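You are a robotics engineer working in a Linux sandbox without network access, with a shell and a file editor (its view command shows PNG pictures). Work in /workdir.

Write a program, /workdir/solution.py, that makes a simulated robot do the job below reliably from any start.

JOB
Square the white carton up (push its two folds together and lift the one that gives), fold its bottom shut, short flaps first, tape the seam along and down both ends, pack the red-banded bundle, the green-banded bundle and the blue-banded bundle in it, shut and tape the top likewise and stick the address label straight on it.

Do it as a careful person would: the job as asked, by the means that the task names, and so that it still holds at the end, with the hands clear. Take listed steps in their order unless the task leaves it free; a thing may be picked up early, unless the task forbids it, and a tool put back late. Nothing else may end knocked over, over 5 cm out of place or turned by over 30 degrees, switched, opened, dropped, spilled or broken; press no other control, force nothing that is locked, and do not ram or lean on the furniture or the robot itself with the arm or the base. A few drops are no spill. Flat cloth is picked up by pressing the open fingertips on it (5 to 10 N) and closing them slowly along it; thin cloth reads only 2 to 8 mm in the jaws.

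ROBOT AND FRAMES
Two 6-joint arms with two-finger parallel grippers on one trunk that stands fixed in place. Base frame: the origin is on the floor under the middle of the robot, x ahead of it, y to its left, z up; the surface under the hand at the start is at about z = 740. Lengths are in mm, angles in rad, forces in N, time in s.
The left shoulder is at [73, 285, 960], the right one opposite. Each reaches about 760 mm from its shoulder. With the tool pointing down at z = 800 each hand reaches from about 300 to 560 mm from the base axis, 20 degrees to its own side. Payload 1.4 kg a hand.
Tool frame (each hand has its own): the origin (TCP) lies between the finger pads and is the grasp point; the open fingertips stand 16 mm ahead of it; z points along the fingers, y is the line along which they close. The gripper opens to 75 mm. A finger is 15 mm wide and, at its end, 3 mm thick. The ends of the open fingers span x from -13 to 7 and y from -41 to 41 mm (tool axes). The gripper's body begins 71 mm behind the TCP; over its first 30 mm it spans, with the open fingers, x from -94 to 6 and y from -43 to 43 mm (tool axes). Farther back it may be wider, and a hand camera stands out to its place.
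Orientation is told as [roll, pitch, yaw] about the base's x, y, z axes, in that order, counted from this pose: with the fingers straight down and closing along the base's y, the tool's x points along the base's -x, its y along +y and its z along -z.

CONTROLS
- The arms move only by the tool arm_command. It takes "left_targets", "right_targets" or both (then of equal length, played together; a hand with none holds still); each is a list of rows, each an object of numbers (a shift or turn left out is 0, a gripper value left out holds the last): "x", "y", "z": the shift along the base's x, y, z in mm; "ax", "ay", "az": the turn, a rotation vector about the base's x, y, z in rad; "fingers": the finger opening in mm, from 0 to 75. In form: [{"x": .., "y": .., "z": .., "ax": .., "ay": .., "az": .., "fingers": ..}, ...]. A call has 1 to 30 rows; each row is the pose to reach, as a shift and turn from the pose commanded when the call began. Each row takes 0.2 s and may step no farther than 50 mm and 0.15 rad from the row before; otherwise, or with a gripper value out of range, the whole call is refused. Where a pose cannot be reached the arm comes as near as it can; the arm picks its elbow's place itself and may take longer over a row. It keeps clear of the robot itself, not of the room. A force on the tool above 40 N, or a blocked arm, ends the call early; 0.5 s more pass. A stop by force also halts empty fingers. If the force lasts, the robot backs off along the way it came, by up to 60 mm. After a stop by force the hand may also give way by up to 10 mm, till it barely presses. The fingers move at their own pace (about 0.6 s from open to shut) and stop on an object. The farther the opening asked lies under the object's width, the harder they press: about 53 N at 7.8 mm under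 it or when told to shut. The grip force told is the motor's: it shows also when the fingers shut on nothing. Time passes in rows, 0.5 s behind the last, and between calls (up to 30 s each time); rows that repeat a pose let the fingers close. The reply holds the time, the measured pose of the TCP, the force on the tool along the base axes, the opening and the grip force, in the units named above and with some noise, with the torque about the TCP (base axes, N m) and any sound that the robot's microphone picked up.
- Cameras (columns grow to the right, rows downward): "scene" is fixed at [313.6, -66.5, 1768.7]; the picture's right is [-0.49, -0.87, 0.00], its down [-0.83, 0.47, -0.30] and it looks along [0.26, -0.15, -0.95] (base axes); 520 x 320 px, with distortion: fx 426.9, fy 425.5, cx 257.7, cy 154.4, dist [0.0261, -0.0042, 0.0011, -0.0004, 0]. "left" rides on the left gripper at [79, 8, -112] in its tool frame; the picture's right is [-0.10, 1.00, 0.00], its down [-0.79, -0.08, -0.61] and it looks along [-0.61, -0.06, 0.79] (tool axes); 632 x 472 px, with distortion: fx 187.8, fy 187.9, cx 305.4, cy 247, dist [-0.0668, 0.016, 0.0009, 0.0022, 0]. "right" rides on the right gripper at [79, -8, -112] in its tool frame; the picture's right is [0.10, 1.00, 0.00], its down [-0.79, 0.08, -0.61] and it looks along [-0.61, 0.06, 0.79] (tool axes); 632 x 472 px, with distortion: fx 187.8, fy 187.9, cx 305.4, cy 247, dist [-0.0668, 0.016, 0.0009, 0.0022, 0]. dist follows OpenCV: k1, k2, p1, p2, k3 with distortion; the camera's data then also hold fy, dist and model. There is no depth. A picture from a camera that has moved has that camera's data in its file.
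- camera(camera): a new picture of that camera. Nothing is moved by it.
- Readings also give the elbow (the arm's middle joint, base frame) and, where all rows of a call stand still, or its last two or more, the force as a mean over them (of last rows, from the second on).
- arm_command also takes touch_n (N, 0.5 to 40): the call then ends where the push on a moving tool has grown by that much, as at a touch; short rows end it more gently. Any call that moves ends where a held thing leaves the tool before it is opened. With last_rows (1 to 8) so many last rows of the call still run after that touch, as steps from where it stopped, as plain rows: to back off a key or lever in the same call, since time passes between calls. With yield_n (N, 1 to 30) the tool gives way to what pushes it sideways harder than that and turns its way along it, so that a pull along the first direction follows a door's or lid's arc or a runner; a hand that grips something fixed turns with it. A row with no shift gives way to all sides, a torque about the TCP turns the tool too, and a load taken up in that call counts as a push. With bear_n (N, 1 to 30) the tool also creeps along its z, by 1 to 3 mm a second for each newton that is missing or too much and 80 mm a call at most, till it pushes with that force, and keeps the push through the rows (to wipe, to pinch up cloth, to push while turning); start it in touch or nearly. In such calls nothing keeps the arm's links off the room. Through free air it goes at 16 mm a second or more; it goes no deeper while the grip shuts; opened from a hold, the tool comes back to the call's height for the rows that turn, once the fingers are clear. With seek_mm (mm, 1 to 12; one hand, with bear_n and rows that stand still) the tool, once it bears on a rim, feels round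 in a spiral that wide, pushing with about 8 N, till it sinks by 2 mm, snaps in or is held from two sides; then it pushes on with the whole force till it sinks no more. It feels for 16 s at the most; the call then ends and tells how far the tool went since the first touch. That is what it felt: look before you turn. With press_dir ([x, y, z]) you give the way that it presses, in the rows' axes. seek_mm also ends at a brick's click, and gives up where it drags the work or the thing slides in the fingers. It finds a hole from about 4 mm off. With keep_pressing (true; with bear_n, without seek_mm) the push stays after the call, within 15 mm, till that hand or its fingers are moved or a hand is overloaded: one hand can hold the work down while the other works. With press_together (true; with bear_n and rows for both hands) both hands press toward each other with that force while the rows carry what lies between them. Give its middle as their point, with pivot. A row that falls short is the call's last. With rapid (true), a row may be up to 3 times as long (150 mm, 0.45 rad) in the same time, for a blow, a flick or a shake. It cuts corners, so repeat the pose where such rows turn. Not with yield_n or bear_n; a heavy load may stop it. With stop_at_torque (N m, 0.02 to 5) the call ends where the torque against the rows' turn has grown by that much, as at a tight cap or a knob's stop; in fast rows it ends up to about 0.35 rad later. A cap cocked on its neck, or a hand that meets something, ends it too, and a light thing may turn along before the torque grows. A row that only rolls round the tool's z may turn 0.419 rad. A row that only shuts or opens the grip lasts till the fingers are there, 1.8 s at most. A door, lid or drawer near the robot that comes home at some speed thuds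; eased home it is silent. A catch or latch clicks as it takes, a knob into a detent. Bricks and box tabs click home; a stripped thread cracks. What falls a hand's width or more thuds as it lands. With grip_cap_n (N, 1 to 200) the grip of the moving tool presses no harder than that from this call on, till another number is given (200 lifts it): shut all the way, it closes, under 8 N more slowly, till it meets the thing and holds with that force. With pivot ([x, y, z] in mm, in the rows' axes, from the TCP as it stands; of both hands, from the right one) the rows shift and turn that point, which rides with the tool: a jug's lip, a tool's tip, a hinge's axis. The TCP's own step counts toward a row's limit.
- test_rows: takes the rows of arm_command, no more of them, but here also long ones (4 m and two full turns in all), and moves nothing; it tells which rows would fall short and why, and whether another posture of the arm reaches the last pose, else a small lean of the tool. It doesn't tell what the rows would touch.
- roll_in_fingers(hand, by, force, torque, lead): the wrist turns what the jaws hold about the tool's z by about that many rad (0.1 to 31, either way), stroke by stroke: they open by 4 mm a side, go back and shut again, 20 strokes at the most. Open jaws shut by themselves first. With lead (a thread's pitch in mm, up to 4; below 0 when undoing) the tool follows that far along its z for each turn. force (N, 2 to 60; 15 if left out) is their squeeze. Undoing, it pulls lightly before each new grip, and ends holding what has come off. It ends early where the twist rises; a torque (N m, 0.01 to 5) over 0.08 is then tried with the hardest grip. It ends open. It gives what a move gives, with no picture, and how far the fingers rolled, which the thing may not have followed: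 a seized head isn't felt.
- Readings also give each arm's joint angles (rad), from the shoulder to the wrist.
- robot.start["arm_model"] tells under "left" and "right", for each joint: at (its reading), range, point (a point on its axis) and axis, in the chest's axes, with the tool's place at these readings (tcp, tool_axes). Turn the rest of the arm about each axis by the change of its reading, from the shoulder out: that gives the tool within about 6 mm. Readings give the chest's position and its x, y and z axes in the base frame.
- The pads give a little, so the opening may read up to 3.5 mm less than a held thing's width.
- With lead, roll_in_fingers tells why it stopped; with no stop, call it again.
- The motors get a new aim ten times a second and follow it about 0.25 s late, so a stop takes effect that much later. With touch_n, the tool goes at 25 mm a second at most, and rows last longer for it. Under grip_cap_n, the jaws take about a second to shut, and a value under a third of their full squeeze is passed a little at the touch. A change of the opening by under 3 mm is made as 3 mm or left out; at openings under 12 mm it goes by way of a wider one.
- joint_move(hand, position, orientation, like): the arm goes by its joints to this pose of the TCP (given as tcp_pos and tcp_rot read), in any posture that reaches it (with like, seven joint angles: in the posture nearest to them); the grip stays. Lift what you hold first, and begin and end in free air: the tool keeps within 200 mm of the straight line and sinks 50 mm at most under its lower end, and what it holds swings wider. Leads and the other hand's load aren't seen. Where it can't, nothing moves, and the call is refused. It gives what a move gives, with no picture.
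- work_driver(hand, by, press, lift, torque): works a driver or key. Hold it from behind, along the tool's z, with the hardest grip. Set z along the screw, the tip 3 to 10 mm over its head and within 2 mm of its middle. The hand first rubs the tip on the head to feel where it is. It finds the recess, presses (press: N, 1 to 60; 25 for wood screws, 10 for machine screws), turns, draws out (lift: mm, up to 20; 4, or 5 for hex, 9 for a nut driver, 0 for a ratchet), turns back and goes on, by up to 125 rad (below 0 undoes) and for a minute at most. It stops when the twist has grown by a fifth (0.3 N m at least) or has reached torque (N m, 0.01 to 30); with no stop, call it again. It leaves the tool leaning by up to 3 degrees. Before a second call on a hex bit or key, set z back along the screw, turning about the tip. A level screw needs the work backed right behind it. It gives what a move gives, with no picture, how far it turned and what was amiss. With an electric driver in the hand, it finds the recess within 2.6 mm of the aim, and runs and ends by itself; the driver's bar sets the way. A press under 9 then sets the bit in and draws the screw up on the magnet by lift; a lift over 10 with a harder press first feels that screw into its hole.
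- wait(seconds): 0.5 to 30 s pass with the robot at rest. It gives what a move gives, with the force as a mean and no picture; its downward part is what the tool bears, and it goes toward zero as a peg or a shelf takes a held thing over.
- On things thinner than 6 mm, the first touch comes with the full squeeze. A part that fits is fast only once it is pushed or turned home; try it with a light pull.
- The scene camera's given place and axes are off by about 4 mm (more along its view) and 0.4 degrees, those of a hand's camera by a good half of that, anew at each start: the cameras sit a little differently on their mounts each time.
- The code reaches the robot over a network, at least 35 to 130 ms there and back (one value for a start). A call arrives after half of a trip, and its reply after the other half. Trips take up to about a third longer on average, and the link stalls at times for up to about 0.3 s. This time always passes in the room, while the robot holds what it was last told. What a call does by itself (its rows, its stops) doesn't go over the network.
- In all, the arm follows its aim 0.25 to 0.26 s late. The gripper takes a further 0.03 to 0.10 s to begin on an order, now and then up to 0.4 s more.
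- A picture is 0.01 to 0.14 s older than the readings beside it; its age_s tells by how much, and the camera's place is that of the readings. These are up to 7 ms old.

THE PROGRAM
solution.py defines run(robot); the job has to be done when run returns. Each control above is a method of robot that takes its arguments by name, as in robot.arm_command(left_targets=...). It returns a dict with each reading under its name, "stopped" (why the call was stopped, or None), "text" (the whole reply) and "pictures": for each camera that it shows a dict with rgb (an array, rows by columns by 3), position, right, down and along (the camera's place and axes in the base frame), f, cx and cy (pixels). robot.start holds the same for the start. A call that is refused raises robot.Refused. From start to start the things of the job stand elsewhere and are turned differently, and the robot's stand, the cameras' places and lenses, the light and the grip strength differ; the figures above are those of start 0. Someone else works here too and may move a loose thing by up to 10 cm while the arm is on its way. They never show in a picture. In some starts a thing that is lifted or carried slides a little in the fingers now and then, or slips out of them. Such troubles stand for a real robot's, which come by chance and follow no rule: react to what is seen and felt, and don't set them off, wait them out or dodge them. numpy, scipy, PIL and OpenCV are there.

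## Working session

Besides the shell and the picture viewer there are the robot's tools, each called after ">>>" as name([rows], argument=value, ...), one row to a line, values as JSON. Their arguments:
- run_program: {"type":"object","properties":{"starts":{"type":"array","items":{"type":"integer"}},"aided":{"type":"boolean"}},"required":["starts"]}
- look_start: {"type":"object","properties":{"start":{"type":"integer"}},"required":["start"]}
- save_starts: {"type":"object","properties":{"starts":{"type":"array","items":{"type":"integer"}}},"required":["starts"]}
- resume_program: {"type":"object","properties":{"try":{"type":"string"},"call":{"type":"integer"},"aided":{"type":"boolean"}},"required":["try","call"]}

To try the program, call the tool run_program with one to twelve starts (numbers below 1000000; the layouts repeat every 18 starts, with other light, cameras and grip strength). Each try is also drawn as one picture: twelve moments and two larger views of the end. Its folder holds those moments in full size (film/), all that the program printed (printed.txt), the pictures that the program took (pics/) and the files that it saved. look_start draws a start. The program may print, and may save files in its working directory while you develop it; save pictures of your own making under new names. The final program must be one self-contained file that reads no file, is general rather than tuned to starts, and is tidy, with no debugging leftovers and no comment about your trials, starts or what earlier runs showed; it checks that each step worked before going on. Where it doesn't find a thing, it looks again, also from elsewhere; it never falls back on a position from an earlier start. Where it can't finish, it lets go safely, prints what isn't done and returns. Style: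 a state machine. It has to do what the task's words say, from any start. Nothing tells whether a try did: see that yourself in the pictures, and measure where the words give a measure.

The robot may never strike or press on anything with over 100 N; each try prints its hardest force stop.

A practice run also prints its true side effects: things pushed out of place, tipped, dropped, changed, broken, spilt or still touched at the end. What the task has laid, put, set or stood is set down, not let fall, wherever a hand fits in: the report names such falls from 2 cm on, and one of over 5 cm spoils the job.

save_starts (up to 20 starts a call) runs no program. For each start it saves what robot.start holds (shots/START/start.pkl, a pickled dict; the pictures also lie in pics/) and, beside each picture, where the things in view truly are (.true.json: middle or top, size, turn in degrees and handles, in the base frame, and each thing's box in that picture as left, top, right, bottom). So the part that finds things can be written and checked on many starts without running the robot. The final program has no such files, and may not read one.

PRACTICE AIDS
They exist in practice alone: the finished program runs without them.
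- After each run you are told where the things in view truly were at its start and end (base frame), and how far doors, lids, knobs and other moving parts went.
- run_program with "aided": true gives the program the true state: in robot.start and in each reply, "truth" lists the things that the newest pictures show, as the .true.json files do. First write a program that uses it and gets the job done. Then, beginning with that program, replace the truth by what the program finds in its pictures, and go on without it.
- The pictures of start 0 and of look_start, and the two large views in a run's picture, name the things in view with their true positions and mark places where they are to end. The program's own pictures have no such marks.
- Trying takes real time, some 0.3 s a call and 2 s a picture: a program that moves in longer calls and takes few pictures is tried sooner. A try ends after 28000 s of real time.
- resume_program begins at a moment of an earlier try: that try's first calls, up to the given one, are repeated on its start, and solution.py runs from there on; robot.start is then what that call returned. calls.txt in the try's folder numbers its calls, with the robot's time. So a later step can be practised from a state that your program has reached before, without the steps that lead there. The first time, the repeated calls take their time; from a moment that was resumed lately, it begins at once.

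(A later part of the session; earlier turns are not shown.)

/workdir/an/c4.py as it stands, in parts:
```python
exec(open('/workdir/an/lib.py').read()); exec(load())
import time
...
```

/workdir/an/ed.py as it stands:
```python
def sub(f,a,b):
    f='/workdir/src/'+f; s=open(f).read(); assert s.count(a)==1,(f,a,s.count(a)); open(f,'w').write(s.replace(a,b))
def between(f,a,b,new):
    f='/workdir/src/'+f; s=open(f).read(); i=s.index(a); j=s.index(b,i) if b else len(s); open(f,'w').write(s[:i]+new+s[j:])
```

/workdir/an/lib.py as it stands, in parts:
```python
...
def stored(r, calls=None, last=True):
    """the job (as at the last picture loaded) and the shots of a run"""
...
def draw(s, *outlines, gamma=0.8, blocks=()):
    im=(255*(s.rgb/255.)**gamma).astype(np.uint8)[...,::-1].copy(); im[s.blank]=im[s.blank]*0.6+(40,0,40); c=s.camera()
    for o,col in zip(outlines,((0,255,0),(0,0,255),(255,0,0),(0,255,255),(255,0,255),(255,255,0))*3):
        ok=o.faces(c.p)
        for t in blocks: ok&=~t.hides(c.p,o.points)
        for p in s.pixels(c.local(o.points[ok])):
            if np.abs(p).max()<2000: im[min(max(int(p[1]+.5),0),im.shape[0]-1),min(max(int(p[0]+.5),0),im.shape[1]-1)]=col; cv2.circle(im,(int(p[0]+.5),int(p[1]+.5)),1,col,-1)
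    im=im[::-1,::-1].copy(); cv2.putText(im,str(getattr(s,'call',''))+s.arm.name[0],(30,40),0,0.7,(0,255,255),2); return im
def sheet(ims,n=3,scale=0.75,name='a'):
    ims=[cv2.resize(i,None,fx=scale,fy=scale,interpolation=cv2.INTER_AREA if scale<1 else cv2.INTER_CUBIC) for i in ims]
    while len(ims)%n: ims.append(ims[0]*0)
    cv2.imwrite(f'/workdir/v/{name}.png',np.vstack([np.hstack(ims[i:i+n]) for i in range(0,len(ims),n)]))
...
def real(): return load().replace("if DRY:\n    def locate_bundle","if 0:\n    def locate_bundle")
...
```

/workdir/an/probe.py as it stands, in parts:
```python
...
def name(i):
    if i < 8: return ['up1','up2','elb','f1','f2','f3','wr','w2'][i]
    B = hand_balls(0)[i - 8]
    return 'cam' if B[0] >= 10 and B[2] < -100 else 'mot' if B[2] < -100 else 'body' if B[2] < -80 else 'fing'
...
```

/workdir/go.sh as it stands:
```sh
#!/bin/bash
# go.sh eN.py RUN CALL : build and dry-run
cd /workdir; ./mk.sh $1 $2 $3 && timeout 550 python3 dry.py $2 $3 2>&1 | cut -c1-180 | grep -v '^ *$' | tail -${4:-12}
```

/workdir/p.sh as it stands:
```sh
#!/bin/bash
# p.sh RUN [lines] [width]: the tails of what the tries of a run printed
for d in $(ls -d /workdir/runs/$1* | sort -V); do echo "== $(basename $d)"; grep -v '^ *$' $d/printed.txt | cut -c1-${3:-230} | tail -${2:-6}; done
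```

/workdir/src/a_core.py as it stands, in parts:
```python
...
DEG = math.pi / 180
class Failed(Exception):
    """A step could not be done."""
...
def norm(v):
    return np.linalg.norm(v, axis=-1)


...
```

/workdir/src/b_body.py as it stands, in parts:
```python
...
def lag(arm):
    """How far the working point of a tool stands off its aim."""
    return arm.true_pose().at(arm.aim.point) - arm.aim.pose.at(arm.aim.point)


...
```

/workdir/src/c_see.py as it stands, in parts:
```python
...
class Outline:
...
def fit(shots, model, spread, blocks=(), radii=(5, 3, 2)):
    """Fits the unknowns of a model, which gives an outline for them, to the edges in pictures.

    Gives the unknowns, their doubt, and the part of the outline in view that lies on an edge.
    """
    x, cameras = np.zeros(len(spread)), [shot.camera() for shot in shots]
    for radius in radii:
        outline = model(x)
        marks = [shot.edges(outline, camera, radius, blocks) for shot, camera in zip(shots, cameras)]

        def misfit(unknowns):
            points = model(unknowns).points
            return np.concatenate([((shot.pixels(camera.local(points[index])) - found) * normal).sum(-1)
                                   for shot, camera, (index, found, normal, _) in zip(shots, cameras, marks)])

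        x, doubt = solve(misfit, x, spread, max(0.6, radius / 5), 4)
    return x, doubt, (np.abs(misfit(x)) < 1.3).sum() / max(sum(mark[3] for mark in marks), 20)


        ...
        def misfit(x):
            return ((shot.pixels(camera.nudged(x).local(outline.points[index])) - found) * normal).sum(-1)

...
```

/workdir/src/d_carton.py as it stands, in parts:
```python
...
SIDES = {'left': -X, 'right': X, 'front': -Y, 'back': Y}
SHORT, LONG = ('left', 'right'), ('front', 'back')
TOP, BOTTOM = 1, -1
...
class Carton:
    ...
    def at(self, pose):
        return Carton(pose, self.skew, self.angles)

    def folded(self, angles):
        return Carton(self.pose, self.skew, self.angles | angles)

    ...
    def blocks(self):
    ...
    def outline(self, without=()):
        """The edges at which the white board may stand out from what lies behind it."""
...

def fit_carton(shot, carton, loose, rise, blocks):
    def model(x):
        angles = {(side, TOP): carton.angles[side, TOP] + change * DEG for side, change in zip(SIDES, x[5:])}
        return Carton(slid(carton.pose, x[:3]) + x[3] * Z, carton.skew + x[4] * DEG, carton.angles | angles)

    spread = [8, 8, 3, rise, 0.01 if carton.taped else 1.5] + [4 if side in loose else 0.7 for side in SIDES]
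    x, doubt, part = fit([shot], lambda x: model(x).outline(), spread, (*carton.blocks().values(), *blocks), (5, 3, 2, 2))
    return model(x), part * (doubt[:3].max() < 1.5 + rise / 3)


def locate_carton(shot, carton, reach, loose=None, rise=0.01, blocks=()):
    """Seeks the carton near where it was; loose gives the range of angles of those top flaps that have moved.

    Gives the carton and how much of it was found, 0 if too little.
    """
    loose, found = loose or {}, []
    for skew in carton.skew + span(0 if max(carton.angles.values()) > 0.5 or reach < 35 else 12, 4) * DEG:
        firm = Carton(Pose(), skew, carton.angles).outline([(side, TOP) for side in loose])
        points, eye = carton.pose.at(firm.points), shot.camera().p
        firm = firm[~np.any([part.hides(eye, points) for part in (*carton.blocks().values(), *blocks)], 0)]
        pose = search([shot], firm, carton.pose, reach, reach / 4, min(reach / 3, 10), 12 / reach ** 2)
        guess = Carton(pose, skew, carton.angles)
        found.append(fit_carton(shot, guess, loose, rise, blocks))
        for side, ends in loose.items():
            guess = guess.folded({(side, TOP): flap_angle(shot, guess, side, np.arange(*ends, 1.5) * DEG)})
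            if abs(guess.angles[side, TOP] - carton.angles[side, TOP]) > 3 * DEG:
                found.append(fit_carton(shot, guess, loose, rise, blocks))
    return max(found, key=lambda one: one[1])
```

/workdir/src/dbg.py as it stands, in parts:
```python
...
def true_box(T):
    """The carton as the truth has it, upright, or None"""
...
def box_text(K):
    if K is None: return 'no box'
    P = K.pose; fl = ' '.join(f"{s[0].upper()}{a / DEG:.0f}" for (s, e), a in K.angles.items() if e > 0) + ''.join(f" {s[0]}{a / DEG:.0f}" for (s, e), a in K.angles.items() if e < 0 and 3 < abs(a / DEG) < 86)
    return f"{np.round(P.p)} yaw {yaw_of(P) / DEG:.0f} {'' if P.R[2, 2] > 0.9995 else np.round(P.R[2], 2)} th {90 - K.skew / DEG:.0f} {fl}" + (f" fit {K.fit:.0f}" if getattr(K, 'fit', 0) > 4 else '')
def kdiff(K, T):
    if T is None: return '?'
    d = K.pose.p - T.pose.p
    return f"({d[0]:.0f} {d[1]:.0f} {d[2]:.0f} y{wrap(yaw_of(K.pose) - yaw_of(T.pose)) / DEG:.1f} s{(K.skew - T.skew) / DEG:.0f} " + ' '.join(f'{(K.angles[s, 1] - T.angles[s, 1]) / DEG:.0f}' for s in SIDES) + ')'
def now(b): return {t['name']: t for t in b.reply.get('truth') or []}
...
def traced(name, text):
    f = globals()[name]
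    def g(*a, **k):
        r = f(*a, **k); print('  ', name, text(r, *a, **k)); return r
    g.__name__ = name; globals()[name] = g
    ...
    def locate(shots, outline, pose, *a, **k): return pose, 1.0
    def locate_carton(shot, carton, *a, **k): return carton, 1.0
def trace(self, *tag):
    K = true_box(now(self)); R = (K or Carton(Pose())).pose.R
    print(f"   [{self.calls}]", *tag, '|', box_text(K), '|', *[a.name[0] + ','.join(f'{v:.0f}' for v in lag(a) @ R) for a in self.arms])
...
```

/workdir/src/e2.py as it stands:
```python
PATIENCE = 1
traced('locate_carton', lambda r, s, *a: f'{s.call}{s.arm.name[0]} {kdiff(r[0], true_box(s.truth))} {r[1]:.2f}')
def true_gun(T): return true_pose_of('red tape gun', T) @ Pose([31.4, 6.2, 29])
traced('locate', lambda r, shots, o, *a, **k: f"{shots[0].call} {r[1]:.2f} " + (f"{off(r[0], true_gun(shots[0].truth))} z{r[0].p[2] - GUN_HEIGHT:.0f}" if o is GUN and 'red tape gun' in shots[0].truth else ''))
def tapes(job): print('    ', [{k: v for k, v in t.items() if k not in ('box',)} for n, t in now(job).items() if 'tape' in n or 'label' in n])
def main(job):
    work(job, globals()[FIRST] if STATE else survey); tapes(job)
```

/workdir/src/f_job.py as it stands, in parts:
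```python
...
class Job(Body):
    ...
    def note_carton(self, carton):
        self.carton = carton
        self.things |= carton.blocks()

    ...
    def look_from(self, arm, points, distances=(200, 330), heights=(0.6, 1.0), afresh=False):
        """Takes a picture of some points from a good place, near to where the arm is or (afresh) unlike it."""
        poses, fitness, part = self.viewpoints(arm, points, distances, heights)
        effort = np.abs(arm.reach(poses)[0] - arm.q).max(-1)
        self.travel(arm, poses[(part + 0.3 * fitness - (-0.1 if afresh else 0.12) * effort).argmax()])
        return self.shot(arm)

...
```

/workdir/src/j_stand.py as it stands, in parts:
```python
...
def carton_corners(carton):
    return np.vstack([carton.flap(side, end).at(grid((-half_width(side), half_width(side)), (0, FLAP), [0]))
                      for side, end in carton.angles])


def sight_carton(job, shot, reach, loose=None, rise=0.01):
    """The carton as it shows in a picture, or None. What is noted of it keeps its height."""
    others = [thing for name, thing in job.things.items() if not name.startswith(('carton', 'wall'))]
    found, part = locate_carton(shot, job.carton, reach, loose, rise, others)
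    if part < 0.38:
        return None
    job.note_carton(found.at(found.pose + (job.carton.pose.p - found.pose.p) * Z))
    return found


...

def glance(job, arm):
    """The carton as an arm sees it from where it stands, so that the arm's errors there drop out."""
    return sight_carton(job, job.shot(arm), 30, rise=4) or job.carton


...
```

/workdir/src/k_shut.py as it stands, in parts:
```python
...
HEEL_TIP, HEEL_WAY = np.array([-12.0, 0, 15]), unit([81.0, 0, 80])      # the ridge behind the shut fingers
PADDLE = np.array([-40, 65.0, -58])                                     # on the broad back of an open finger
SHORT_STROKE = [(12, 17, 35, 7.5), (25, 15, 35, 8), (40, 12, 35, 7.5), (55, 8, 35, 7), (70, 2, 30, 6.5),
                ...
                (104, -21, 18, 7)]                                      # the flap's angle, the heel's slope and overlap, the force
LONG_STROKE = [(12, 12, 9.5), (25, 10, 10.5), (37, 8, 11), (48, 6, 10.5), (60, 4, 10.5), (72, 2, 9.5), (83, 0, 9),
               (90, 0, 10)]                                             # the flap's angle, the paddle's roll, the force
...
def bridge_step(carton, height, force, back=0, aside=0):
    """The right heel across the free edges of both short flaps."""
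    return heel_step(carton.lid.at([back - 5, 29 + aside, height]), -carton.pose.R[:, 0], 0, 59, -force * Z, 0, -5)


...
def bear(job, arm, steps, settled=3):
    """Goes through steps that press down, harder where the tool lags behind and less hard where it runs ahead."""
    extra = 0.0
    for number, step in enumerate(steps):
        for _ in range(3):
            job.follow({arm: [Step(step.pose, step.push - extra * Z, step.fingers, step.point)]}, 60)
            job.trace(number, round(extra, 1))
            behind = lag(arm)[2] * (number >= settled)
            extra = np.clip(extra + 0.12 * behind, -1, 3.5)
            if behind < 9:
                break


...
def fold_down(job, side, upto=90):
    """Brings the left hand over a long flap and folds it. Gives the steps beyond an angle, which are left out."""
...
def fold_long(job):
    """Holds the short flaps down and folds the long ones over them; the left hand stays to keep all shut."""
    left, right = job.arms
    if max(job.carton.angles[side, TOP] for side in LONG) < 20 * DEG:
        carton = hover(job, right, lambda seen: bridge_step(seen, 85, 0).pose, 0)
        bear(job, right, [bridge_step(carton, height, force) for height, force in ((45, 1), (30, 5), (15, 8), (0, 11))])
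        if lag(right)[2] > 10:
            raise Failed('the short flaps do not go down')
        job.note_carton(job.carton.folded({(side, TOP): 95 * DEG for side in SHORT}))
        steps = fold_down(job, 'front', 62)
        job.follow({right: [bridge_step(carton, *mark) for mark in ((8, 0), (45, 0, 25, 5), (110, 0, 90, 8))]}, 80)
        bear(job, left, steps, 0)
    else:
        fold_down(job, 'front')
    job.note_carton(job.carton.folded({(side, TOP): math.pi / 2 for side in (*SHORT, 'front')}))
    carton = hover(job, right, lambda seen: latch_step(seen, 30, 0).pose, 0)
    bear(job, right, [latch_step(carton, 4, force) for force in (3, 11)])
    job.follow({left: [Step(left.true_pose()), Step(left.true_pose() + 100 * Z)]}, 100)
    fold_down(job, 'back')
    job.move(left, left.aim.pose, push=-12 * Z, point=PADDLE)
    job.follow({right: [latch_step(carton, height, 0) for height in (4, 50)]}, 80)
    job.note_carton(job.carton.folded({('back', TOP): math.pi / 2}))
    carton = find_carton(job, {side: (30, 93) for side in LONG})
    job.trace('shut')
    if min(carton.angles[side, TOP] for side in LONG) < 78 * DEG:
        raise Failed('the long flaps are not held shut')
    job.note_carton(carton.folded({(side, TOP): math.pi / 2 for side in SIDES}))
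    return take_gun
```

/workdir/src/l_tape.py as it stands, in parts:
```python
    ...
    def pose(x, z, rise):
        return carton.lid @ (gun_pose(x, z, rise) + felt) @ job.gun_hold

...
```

View /workdir/v/a.png

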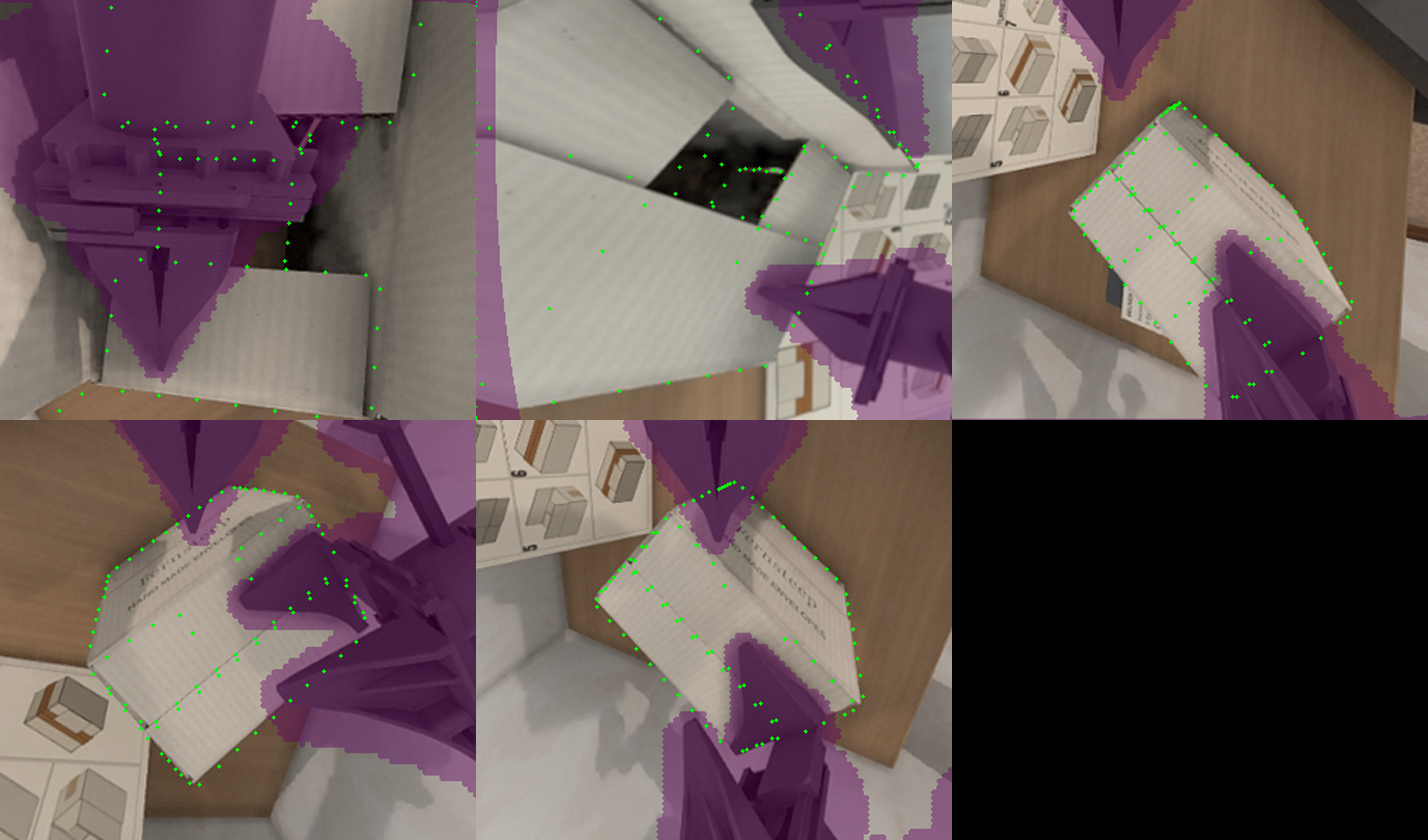

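```bash
cd /workdir && python3 - <<'E'
exec(open('an/ed.py').read())
f='d_carton.py'
sub(f,"def fit_carton(shot, carton, loose, rise, blocks):\n","def fit_carton(shots, carton, loose, rise=0.01, blocks=()):\n")
sub(f,"fit([shot], lambda x: model(x).outline()","fit(shots, lambda x: model(x).outline()")
s=open('src/'+f).read().replace("fit_carton(shot, guess","fit_carton([shot], guess"); open('src/'+f,'w').write(s)
f='j_stand.py'
between(f,'def sight_carton(','def glance','''def sight_carton(job, shot, reach, loose=(), rise=0.01, guesses=({},)):
    """The carton as it shows in a picture, or None. Guesses hold angles that its flaps may have got to."""
    others = [thing for name, thing in job.things.items() if not name.startswith(('carton', 'wall'))]
    found, part = max((locate_carton(shot, job.carton.folded(angles), reach, dict(loose), rise, others)
                       for angles in guesses), key=lambda one: one[1])
    if part < 0.38:
        return None
    job.note_carton(found.at(found.pose + (job.carton.pose.p - found.pose.p) * Z))
    return found


def find_carton(job, loose=(), guesses=({},)):
    """Looks for the carton from one place above it after another, till two pictures agree."""
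    seen, reach = {}, 45
    for number in range(6):
        corners = carton_corners(job.carton)
        corners = corners[corners[:, 2] > corners[:, 2].max() - 85]
        shot = job.look_from(job.right, corners, (210, 340), (0.65, 1), number > 0)
        found = sight_carton(job, shot, reach, loose, guesses=guesses)
        for earlier, other in seen.items() if found else ():
            if norm(carton_corners(found) - carton_corners(other)).max() < 14:
                both = (fit_carton([earlier, shot], one, loose) for one in (found, other))
                job.note_carton(max(both, key=lambda one: one[1])[0])
                return job.carton
        seen, reach = (seen | {shot: found}, 45) if found else (seen, 130)
    raise Failed('the carton is not to be seen')


''')
sub('d_carton.py',"def locate_carton(shot, carton, reach, loose=None,","def locate_carton(shot, carton, reach, loose,")
sub('d_carton.py',"    loose, found = loose or {}, []\n","    found = []\n")
sub('dbg.py',"    def locate_carton(shot, carton, *a, **k): return carton, 1.0\n","    def locate_carton(shot, carton, *a, **k): return carton, 1.0\n    def fit_carton(shot, carton, *a, **k): return carton, 1.0\n")
sub('e2.py',"traced('locate_carton', lambda r, s, *a: f'{s.call}{s.arm.name[0]} {kdiff(r[0], true_box(s.truth))} {r[1]:.2f}')","""traced('sight_carton', lambda r, job, s, *a, **k: f'{s.call}{s.arm.name[0]} {r and kdiff(r, true_box(s.truth))}')
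traced('find_carton', lambda r, job, *a, **k: kdiff(r, true_box(now(job))))""")
sub('k_shut.py',"            job.trace(number, round(extra, 1))\n","            if number > 2 and number % 2: job.trace(number, round(extra, 1))\n")
E
./go.sh e2.py 089_start6 278 400 | grep -- '->\|:\|rror\|steady' | tail -4
```

```text
   [352] steady 19.923719808982582 | [ 443. -173.  866.] yaw -83  th 94 L54 R53 F-1 B-1 | l0,0,0 r0,0,0
[361] -> put_gun_down t=517 real=2
[369] -> check_tape t=517 real=4
     [{'name': 'address label', 'centre': [590.0, -110.0, 815.0], 'size': [76.0, 114.0, 0.0], 'yaw': -135.0, 'tilt': 0, 'foot_top_z': [814.0, 816.0]}, {'name': 'red tape gun', 'cen
```

>>> resume_program(try="089_start6", call=278, aided=true)

```text
start 6: the program ran to its end; ended at 622 s after 81 calls; force stops 0; side effects: bundle red is still touched; bundle green is still touched; bundle blue is still touched; order carton back bottom is still touched; order carton front bottom is still touched; picture: runs/090_start6/film.png
truly, at the start (base frame, mm): red-banded bundle middle [506.0, -210.0, 757.0], turned -76.0 degrees; white carton inside top [280.0, -216.0, 818.0], turned -135.0 degrees; green-banded bundle middle [407.0, -18.0, 757.0], turned 102.0 degrees; blue-banded bundle middle [508.0, 81.0, 757.0], turned -119.0 degrees; address label middle [590.0, -110.0, 815.0], turned -135.0 degrees; white carton front top flap middle [374.0, -310.0, 742.0], turned to 0.0 degrees (shut 90.0, open 0.0); white carton back top flap middle [268.0, -416.0, 751.0], turned to 0.0 degrees (shut 90.0, open 0.0); white carton left top flap middle [396.0, -283.0, 748.0], turned to 0.0 degrees (shut 90.0, open 0.0); white carton back wall middle [205.0, -354.0, 751.0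], turned to 178.0 degrees (shut 90.0, open 0.0); white carton left wall middle [336.0, -223.0, 748.0], turned to 2.0 degrees (shut 90.0, open 0.0); carton leaflet middle [505.0, -547.0, 873.0], turned -135.0 degrees; white carton left bottom flap middle [276.0, -163.0, 748.0], turned to 0.0 degrees (shut 90.0, open 0.0); white carton front bottom flap middle [248.0, -185.0, 742.0], turned to 0.0 degrees (shut 90.0, open 0.0); white carton back bottom flap middle [142.0, -291.0, 751.0], turned to 0.0 degrees (shut 90.0, open 0.0); red tape gun middle [30.0, -548.0, 769.0], turned -35.0 degrees; label feeder middle [609.0, -128.0, 777.0], turned -135.0 degrees
truly, at the end (base frame, mm): white carton middle [540.0, -181.0, 866.0], turned 101.0 degrees; red-banded bundle middle [77.0, -105.0, 873.0], turned -15.0 degrees; white carton inside top [465.0, -196.0, 911.0], turned 101.0 degrees; green-banded bundle middle [76.0, -10.0, 873.0], turned 165.0 degrees; blue-banded bundle middle [80.0, 84.0, 873.0], turned -15.0 degrees; address label middle [591.0, -110.0, 815.0], turned -135.0 degrees; white carton back bottom flap middle [427.0, -205.0, 918.0], turned to 89.3 degrees (shut 90.0, open 0.0); white carton right bottom flap middle [451.0, -125.0, 913.0], turned to 89.7 degrees (shut 90.0, open 0.0); white carton front bottom flap middle [503.0, -189.0, 917.0], turned to 90.0 degrees (shut 90.0, open 0.0); white carton back wall middle [390.0, -213.0, 866.0], turned to 89.6 degrees (shut 90.0, open 0.0); white carton left bottom flap middle [479.0, -269.0, 913.0], turned to 89.7 degrees (shut 90.0, open 0.0); white carton right wall middle [443.0, -87.0, 866.0], turned to 90.4 degrees (shut 90.0, open 0.0); white carton left wall middle [487.0, -307.0, 866.0],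 turned to 90.4 degrees (shut 90.0, open 0.0); white carton back top flap middle [390.0, -213.0, 778.0], turned to 0.1 degrees (shut 90.0, open 0.0); white carton right top flap middle [443.0, -87.0, 781.0], turned to 0.0 degrees (shut 90.0, open 0.0); white carton front top flap middle [538.0, -182.0, 778.0], turned to 2.8 degrees (shut 90.0, open 0.0)
truly, parts that move: white carton front top flap turns from 90 (shut) to 0 (open) degrees: 0 at the start, 0 to 2.8 on the way, 2.8 at the end; white carton back top flap turns from 90 (shut) to 0 (open) degrees: 0 at the start, 0 to 2.5 on the way, 0.1 at the end; white carton left top flap turns from 90 (shut) to 0 (open) degrees: 0 at the start, 0 to 0 on the way, 0 at the end; white carton back wall turns from 90 (shut) to 0 (open) degrees: 178 at the start, 87.5 to 178 on the way, 89.6 at the end; white carton left wall turns from 90 (shut) to 0 (open) degrees: 2 at the start, 2 to 92.4 on the way, 90.4 at the end; white carton left bottom flap turns from 90 (shut) to 0 (open) degrees: 0 at the start, 0 to 95.3 on the way, 89.7 at the end; white carton front bottom flap turns from 90 (shut) to 0 (open) degrees: 0 at the start, -2.2 to 90.3 on the way, 90 at the end; white carton back bottom flap turns from 90 (shut) to 0 (open) degrees: 0 at the start, -1.4 to 90.3 on the way, 89.3 at the end
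```

```bash
cd /workdir && sed -i 's/cut -c1-${3:-230}/sed "s,  *, ,g" | cut -c1-${3:-230}/' p.sh && ./p.sh 090 150 150
```

```text
== 090_start6
[278] -> fold_long t=517 real=35
 sight_carton 280r (4 -1 -0 y0.4 s-0 -1 -3 -0 1)
 [287] 3 0.0 | [ 453. -198. 866.] yaw -74 th 88 L105 R95 F-1 B-0 | l2,2,0 r5,7,-13
 sight_carton 289r (0 1 -0 y-0.2 s-5 -10 0 -0 -0)
 [295] 3 0.0 | [ 453. -198. 866.] yaw -74 th 88 L105 R95 F26 B-0 | l-1,0,-3 r5,7,-13
 [297] 5 -1.0 | [ 454. -199. 866.] yaw -74 th 88 L106 R95 F48 B-0 | l1,-2,-2 r5,7,-14
STOP 300 stopped in row 1 (left hand): the arm was blocked (hand on the other arm); the commanded pose is now the measured one
 at: fold_long:steps = fold_down(job, 'front', 62) < fold_down:bear(job, job.left, steps[:len(steps) - later])
fold_long: a move was cut short: stopped in row 1 (left hand): the arm was blocked (hand on the other arm); the commanded pose is now the measured one
[300] -> fold_long t=545 real=62
 sight_carton 302r None
 [310] 3 0.0 | [ 467. -198. 866.] yaw -74 th 89 L82 R92 F23 B-0 | l2,1,10 r4,4,3
 sight_carton 312r (4 2 -1 y-0.3 s0 13 3 -26 -0)
 [320] 3 0.0 | [ 466. -197. 866.] yaw -75 th 88 L84 R92 F47 B-0 | l-6,-10,-25 r4,7,1
 [322] 5 -1.0 | [ 466. -200. 866.] yaw -76 th 88 L86 R93 F58 B-0 | l-1,-18,-17 r8,12,1
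SHORT 328 right row 5 (row 5: joint 4 at its end (1 is at the shoulder); short by 7.0 mm and 0.035 rad)
 sight_carton 331r (0 -1 -2 y-0.1 s0 -0 0 1 -1)
 sight_carton 338l (-2 -1 -4 y0.5 s1 -1 -0 2 -1)
 [346] 3 0.0 | [ 465. -197. 866.] yaw -79 th 89 L90 R90 F90 B14 | l-3,9,3 r3,-3,-4
 [348] 5 0.3 | [ 465. -197. 866.] yaw -79 th 89 L90 R90 F90 B77 | l-7,-18,-33 r3,-3,-4
 [350] 7 -1.0 | [ 465. -197. 866.] yaw -79 th 89 L90 R90 F90 B85 | l-5,-5,-18 r3,-3,-4
 [352] 9 -1.0 | [ 465. -197. 866.] yaw -79 th 90 L90 R90 F90 B90 | l-5,-1,0 r3,-3,-4
 sight_carton 356r (-1 -3 2 y-0.5 s-1 -0 0 -39 -8)
 sight_carton 359r (-2 -3 2 y-0.7 s1 -0 0 -46 -8)
 find_carton (-2 -3 2 y-0.1 s-2 -0 0 -39 -9)
 [359] shut | [ 465. -197. 866.] yaw -79 th 90 L90 R90 F89 B90 | l-3,0,1 r2,-2,1
 at: fold_long:raise Failed('the long flaps are not held shut')
fold_long: the long flaps are not held shut
 [{'name': 'address label', 'centre': [591.0, -110.0, 815.0], 'size': [76.0, 114.0, 0.0], 'yaw': -135.0, 'tilt': 0, 'foot_top_z': [815.0, 816.0]}]
end 359
```

```bash
cd /workdir && cat > an/f2.py <<'E'
exec(open('/workdir/an/lib.py').read()); exec(real().replace("    return x, doubt, (np.abs(misfit(x)) < 1.3).sum() /","    print('   ',(np.abs(misfit(x)) < 1.3).sum(),sum(mark[3] for mark in marks),end='')\n    return x, doubt, (np.abs(misfit(x)) < 1.3).sum() /"))
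ims=[]
for r,c in (('090_start6',356),('090_start6',359),('089_start6',356),('089_start6',359),('089_start6',362),('090_start6',302)):
    job,S=stored(r,[c]); s=S[0]; K=true_box(s.truth); print(c,box_text(K)[-25:],end='')
    for ang in ({},{('front',TOP):47*DEG},{('back',TOP):47*DEG}):
        F,p=fit_carton([s],K.folded(ang),LONG)
        if ang.get(('front',TOP)): ims.append(draw(s,F.outline(),blocks=F.blocks().values()))
    print()
sheet(ims,3,0.7)
E
python3 an/f2.py
```

```text
356 79  th 90 L90 R90 F89 B90    146 225    166 217    116 220
359 79  th 90 L90 R90 F89 B90    144 215    109 195    104 211
356 81  th 92 L90 R90 F89 B90    163 249    127 219    106 217
359 81  th 92 L90 R90 F89 B90    98 160    71 127    81 206
362 81  th 92 L90 R90 F89 B90    104 181    74 125    78 191
302 75  th 89 L79 R86 F22 B-0    19 53    12 41    16 53
```

View /workdir/v/a.png

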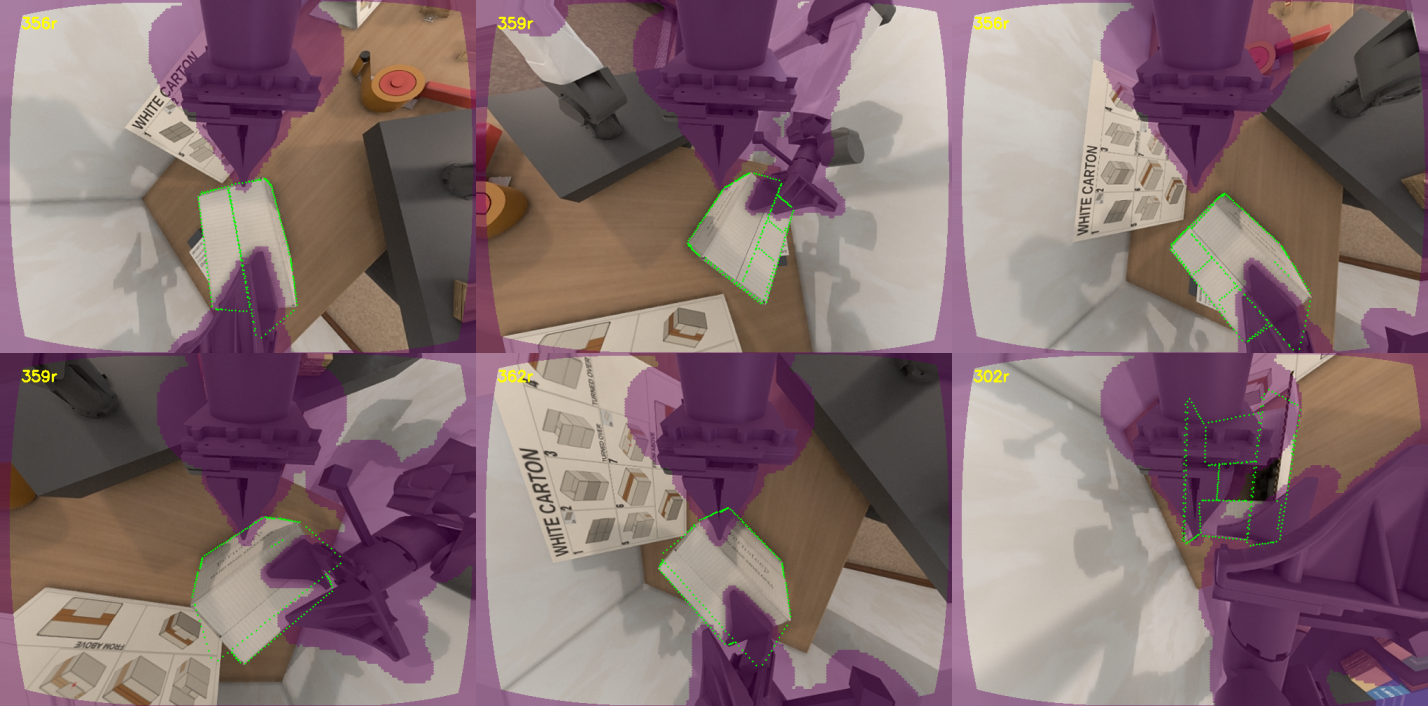

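```bash
cd /workdir && python3 - <<'E'
exec(open('an/ed.py').read())
f='j_stand.py'
sub(f,"""    found, part = max((locate_carton(shot, job.carton.folded(angles), reach, dict(loose), rise, others)
                       for angles in guesses), key=lambda one: one[1])
""","""    fits = [locate_carton(shot, job.carton.folded(angles), reach, dict(loose), rise, others) for angles in guesses]
    found, part = max(fits, key=lambda one: one[1] + 0.08 * (one is fits[0]))
""")
sub(f,"Guesses hold angles that its flaps may have got to.","Guesses hold angles of its flaps, the likeliest first.")
f='k_shut.py'
sub(f,"fold_down(job, 'front', 62)","fold_down(job, 'front', 50)")
sub(f,"(37, 8, 11), (48, 6, 10.5)","(37, 8, 11), (50, 6, 11.5)")
sub(f,"""        bear(job, right, [bridge_step(carton, height, force) for height, force in ((45, 1), (30, 5), (15, 8), (0, 11))])
""","""        bear(job, right, [bridge_step(carton, *mark) for mark in ((45, 1), (30, 4, -7), (15, 7, -13), (0, 11, -15))])
""")
sub(f,"((8, 0), (45, 0, 25, 5), (110, 0, 90, 8))","((8, 0, -10), (45, 0, 25, 8), (100, 0, 80, 10))")
sub(f,"[back - 5, 29 + aside, height]), -carton.pose.R[:, 0], 0, 59, -force * Z, 0, -5)","[back - 3, 25 + aside, height]), -carton.pose.R[:, 0], 0, 59, -force * Z, 0, -8)")
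between(f,"    job.note_carton(job.carton.folded({('back', TOP): math.pi / 2}))",None,"""    shut = {(side, TOP): math.pi / 2 for side in SIDES}
    job.note_carton(job.carton.folded(shut))
    carton = find_carton(job, guesses=[shut] + [shut | {(side, TOP): SPRUNG} for side in LONG])
    job.trace('shut')
    if abs(lag(left)[2]) > 12 or min(carton.angles[side, TOP] for side in LONG) < 80 * DEG:
        raise Failed('the long flaps are not held shut')
    return take_gun
""")
sub(f,"PADDLE = np","SPRUNG = 47 * DEG                                                       # where a flap rests that has been shut\nPADDLE = np")
E
./go.sh e2.py 089_start6 278 400 | grep -- '->\|:\|rror\|steady' | tail -4 | cut -c1-100
```

```text
   [352] steady 19.923719808982582 | [ 443. -173.  866.] yaw -83  th 94 L54 R53 F-1 B-1 | l0,0,0 r0,
[361] -> put_gun_down t=517 real=3
[370] -> check_tape t=517 real=4
     [{'name': 'address label', 'centre': [590.0, -110.0, 815.0], 'size': [76.0, 114.0, 0.0], 'yaw':
```

>>> resume_program(try="089_start6", call=278, aided=true)

```text
start 6: the program ran to its end; ended at 712 s after 106 calls; force stops 0; side effects: order gun is still touched; bundle red is still touched; bundle green is still touched; bundle blue is still touched; order carton back bottom is still touched; picture: runs/091_start6/film.png
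truly, at the start (base frame, mm): red-banded bundle middle [506.0, -210.0, 757.0], turned -76.0 degrees; white carton inside top [280.0, -216.0, 818.0], turned -135.0 degrees; green-banded bundle middle [407.0, -18.0, 757.0], turned 102.0 degrees; blue-banded bundle middle [508.0, 81.0, 757.0], turned -119.0 degrees; address label middle [590.0, -110.0, 815.0], turned -135.0 degrees; white carton front top flap middle [374.0, -310.0, 742.0], turned to 0.0 degrees (shut 90.0, open 0.0); white carton back top flap middle [268.0, -416.0, 751.0], turned to 0.0 degrees (shut 90.0, open 0.0); white carton left top flap middle [396.0, -283.0, 748.0], turned to 0.0 degrees (shut 90.0, open 0.0); white carton back wall middle [205.0, -354.0, 751.0], turned to 178.0 degrees (shut 90.0, open 0.0); white carton left wall middle [336.0, -223.0, 748.0], turned to 2.0 degrees (shut 90.0, open 0.0); carton leaflet middle [505.0, -547.0, 873.0], turned -135.0 degrees; white carton left bottom flap middle [276.0, -163.0, 748.0], turned to 0.0 degrees (shut 90.0, open 0.0); white carton front bottom flap middle [248.0, -185.0, 742.0], turned to 0.0 degrees (shut 90.0, open 0.0); white carton back bottom flap middle [142.0, -291.0, 751.0], turned to 0.0 degrees (shut 90.0, open 0.0); red tape gun middle [30.0, -548.0, 769.0], turned -35.0 degrees; label feeder middle [609.0, -128.0, 777.0], turned -135.0 degrees
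truly, at the end (base frame, mm): white carton middle [460.0, 149.0, 870.0], turned 113.0 degrees; red-banded bundle middle [77.0, -105.0, 873.0], turned -15.0 degrees; white carton inside top [386.0, 122.0, 911.0], turned 113.0 degrees; green-banded bundle middle [76.0, -10.0, 873.0], turned 165.0 degrees; blue-banded bundle middle [80.0, 84.0, 873.0], turned -15.0 degrees; address label middle [590.0, -110.0, 815.0], turned -135.0 degrees; white carton right bottom flap middle [354.0, 192.0, 905.0], turned to 89.9 degrees (shut 90.0, open 0.0); white carton back bottom flap middle [347.0, 114.0, 915.0], turned to 90.1 degrees (shut 90.0, open 0.0); white carton front bottom flap middle [421.0, 138.0, 919.0], turned to 90.2 degrees (shut 90.0, open 0.0); red tape gun middle [371.0, 116.0, 976.0], turned -75.0 degrees; white carton left bottom flap middle [414.0, 58.0, 921.0], turned to 89.9 degrees (shut 90.0, open 0.0); white carton right wall middle [345.0, 224.0, 854.0], turned to 87.4 degrees (shut 90.0, open 0.0); white carton back wall middle [316.0, 94.0, 863.0], turned to 92.6 degrees (shut 90.0, open 0.0); white carton front top flap middle [465.0, 140.0, 782.0], turned to 3.9 degrees (shut 90.0, open 0.0); white carton back top flap middle [321.0, 86.0, 774.0], turned to -4.4 degrees (shut 90.0, open 0.0); white carton left top flap middle [438.0, 12.0, 794.0], turned to 0.0 degrees (shut 90.0, open 0.0)
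truly, parts that move: white carton front top flap turns from 90 (shut) to 0 (open) degrees: 0 at the start, 0 to 3.9 on the way, 3.9 at the end; white carton back top flap turns from 90 (shut) to 0 (open) degrees: 0 at the start, -4.4 to 5 on the way, -4.4 at the end; white carton left top flap turns from 90 (shut) to 0 (open) degrees: 0 at the start, 0 to 0 on the way, 0 at the end; white carton back wall turns from 90 (shut) to 0 (open) degrees: 178 at the start, 91.4 to 178 on the way, 92.6 at the end; white carton left wall turns from 90 (shut) to 0 (open) degrees: 2 at the start, 2 to 88.6 on the way, 87.4 at the end; white carton left bottom flap turns from 90 (shut) to 0 (open) degrees: 0 at the start, 0 to 96.6 on the way, 89.9 at the end; white carton front bottom flap turns from 90 (shut) to 0 (open) degrees: 0 at the start, -1.5 to 90.3 on the way, 90.2 at the end; white carton back bottom flap turns from 90 (shut) to 0 (open) degrees: 0 at the start, -1.4 to 90.3 on the way, 90.1 at the end
```

```bash
cd /workdir && ./p.sh 091 150 170
```

```text
== 091_start6
[278] -> fold_long t=517 real=0
 sight_carton 280r (4 0 -1 y0.3 s-0 -1 -3 -0 1)
 [288] 3 0.0 | [ 444. -181. 866.] yaw -84 th 92 L101 R95 F-1 B-2 | l1,2,0 r5,-3,-9
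 sight_carton 290r (2 0 1 y1.3 s-1 -6 -1 -0 0)
 [296] 3 0.0 | [ 445. -181. 866.] yaw -84 th 92 L102 R96 F22 B-2 | l-1,-3,-3 r5,-1,-10
 [298] 5 -1.0 | [ 446. -183. 866.] yaw -84 th 91 L112 R97 F46 B-1 | l4,-3,0 r5,-1,-14
 [303] 3 -1.0 | [ 458. -175. 866.] yaw -72 th 93 L90 R90 F90 B-1 | l-4,2,-5 r-0,-2,2
 sight_carton 305r (-1 -3 0 y-0.1 s1 0 -0 0 -0)
 sight_carton 312l (-3 4 0 y0.3 s1 1 -2 1 -0)
 [320] 3 0.0 | [ 457. -175. 866.] yaw -72 th 93 L90 R90 F90 B19 | l0,4,-0 r5,-2,-6
 [322] 5 -1.0 | [ 458. -175. 866.] yaw -71 th 93 L90 R90 F90 B75 | l-11,-14,-32 r5,-1,-6
 [324] 7 -1.0 | [ 458. -175. 866.] yaw -72 th 93 L90 R90 F90 B85 | l-11,-4,-21 r5,-1,-6
 [326] 9 -1.0 | [ 458. -175. 866.] yaw -72 th 93 L90 R90 F90 B90 | l-8,1,-3 r6,-1,-6
 sight_carton 330r (-1 -1 2 y-0.2 s1 0 0 3 -4)
 sight_carton 333r (-1 0 2 y0.9 s-0 0 -1 0 -2)
 find_carton (-2 -0 2 y0.1 s1 0 0 3 -5)
 [333] shut | [ 459. -175. 866.] yaw -72 th 93 L90 R90 F90 B90 b3 | l-7,2,-1 r-2,1,-1
[333] -> take_gun t=0 real=83
 locate 335 0.82 (5 -3 1.6) z0
 locate 338 0.86 (5 -3 1.0) z7
 [345] hold 0.79 [-79.65 -25.21 -10.73] [-0.01 -4.42 -0.84] | [ 459. -175. 865.] yaw -72 th 93 L90 R90 F90 B90 | l-6,3,-1 r-1,1,-0
[345] -> tape t=0 real=108
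 [348] hold 0.96 [-78.48 -25.35 -12.59] [ 0.02 -1.04 -0.1 ] | [ 459. -175. 866.] yaw -72 th 93 L90 R90 F90 B90 | l-6,3,-1 r-0,-1,-7
 [349] (140, -45, 85, 0, 0) | [ 459. -175. 866.] yaw -72 th 93 L90 R90 F90 B90 | l-6,3,-1 r-2,-1,-3
 [353] (np.float64(125.5), -45, 85, -3, 0) | [ 460. -176. 866.] yaw -72 th 93 L90 R90 F90 B90 | l-5,3,-2 r2,-1,1
 [354] (np.float64(125.5), -45, 85, -7, 0) | [ 460. -176. 866.] yaw -72 th 93 L90 R90 F90 B90 | l-5,3,-2 r2,-1,1
 [355] (np.float64(125.5), -13, 85, -6.5, -1) | [ 460. -176. 866.] yaw -72 th 93 L90 R90 F90 B90 | l-5,3,-2 r-1,-2,-2
 [357] (104, 22, 82, 0, 0) | [ 460. -176. 866.] yaw -72 th 93 L90 R90 F90 B90 | l-5,3,-2 r1,1,3
 [358] (104, 15.5, 82, 0, 7) | [ 460. -176. 866.] yaw -72 th 93 L90 R90 F90 B90 | l-5,3,-2 r-3,-9,-9
 [359] (25, 15.5, 82, -1, 7) | [ 460. -176. 866.] yaw -72 th 93 L90 R90 F90 B90 | l-5,3,-2 r-2,0,-1
 [363] (-104, 15.5, 18, -1, 7) | [ 459. -175. 866.] yaw -72 th 93 L90 R90 F90 B90 | l1,1,2 r-1,6,2
SHORT 364 right row 21 (row 21: the arm would meet the robot's body; short by 7.0 mm and 0.017 rad)
 at: tape:roll((-106, 18, 18, 0, 0), (-133, 20, 10, 0, 0), ( < roll:job.follow({right: [Step(pose(*mark[:3]), mark[3] 
tape: a move was cut short: right hand out of reach, approached as far as the arm can
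[364] -> tape t=665 real=182
 [367] hold 0.96 [-78.81 -25.47 -13.62] [ 0.02 -0.38 -0.1 ] | [ 459. -176. 866.] yaw -72 th 93 L90 R90 F90 B90 | l1,1,2 r-8,2,-1
 [368] (140, -45, 85, 0, 0) | [ 459. -176. 866.] yaw -72 th 93 L90 R90 F90 B90 | l1,1,2 r-0,-0,0
 [373] (np.float64(125.5), -45, 85, -3, 0) | [ 449. -147. 866.] yaw -72 th 93 L90 R90 F90 B90 | l2,-14,-40 r-28,-7,-7
 [374] (np.float64(125.5), -45, 85, -7, 0) | [ 432. -103. 866.] yaw -74 th 93 L90 R90 F90 B90 | l3,-14,-40 r-74,-25,-11
 [375] (np.float64(125.5), -13, 85, -6.5, -1) | [ 431. -100. 866.] yaw -74 th 93 L90 R90 F90 B90 | l3,-13,-40 r-68,-16,-7
 [377] (104, 22, 82, 0, 0) | [ 431. -100. 866.] yaw -74 th 93 L90 R90 F90 B90 | l-1,-15,-42 r3,6,2
 [378] (104, 15.5, 82, 0, 7) | [ 431. -100. 866.] yaw -74 th 93 L90 R90 F90 B90 | l-1,-15,-42 r-10,-43,-53
 [379] (25, 15.5, 82, -1, 7) | [423. -62. 866.] yaw -78 th 93 L90 R90 F90 B90 | l-0,-15,-42 r-8,-48,-60
 [383] (-104, 15.5, 18, -1, 7) | [391. 108. 866.] yaw -67 th 93 L90 R90 F90 B90 | l-0,0,-0 r-10,17,-34
SHORT 384 right row 21 (row 21: the arm would meet the robot's body; short by 5.0 mm and 0.017 rad)
 at: tape:roll((-106, 18, 18, 0, 0), (-133, 20, 10, 0, 0), ( < roll:job.follow({right: [Step(pose(*mark[:3]), mark[3] 
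tape: a move was cut short: right hand out of reach, approached as far as the arm can
 [{'name': 'red tape gun', 'centre': [371.0, 116.0, 976.0], 'size': [307.0, 125.0, 58.0], 'yaw': -75.0, 'tilt': 99, 'foot_top_z': [909.0, 1043.0], 'handles': [[349.0, 207
end 384
```

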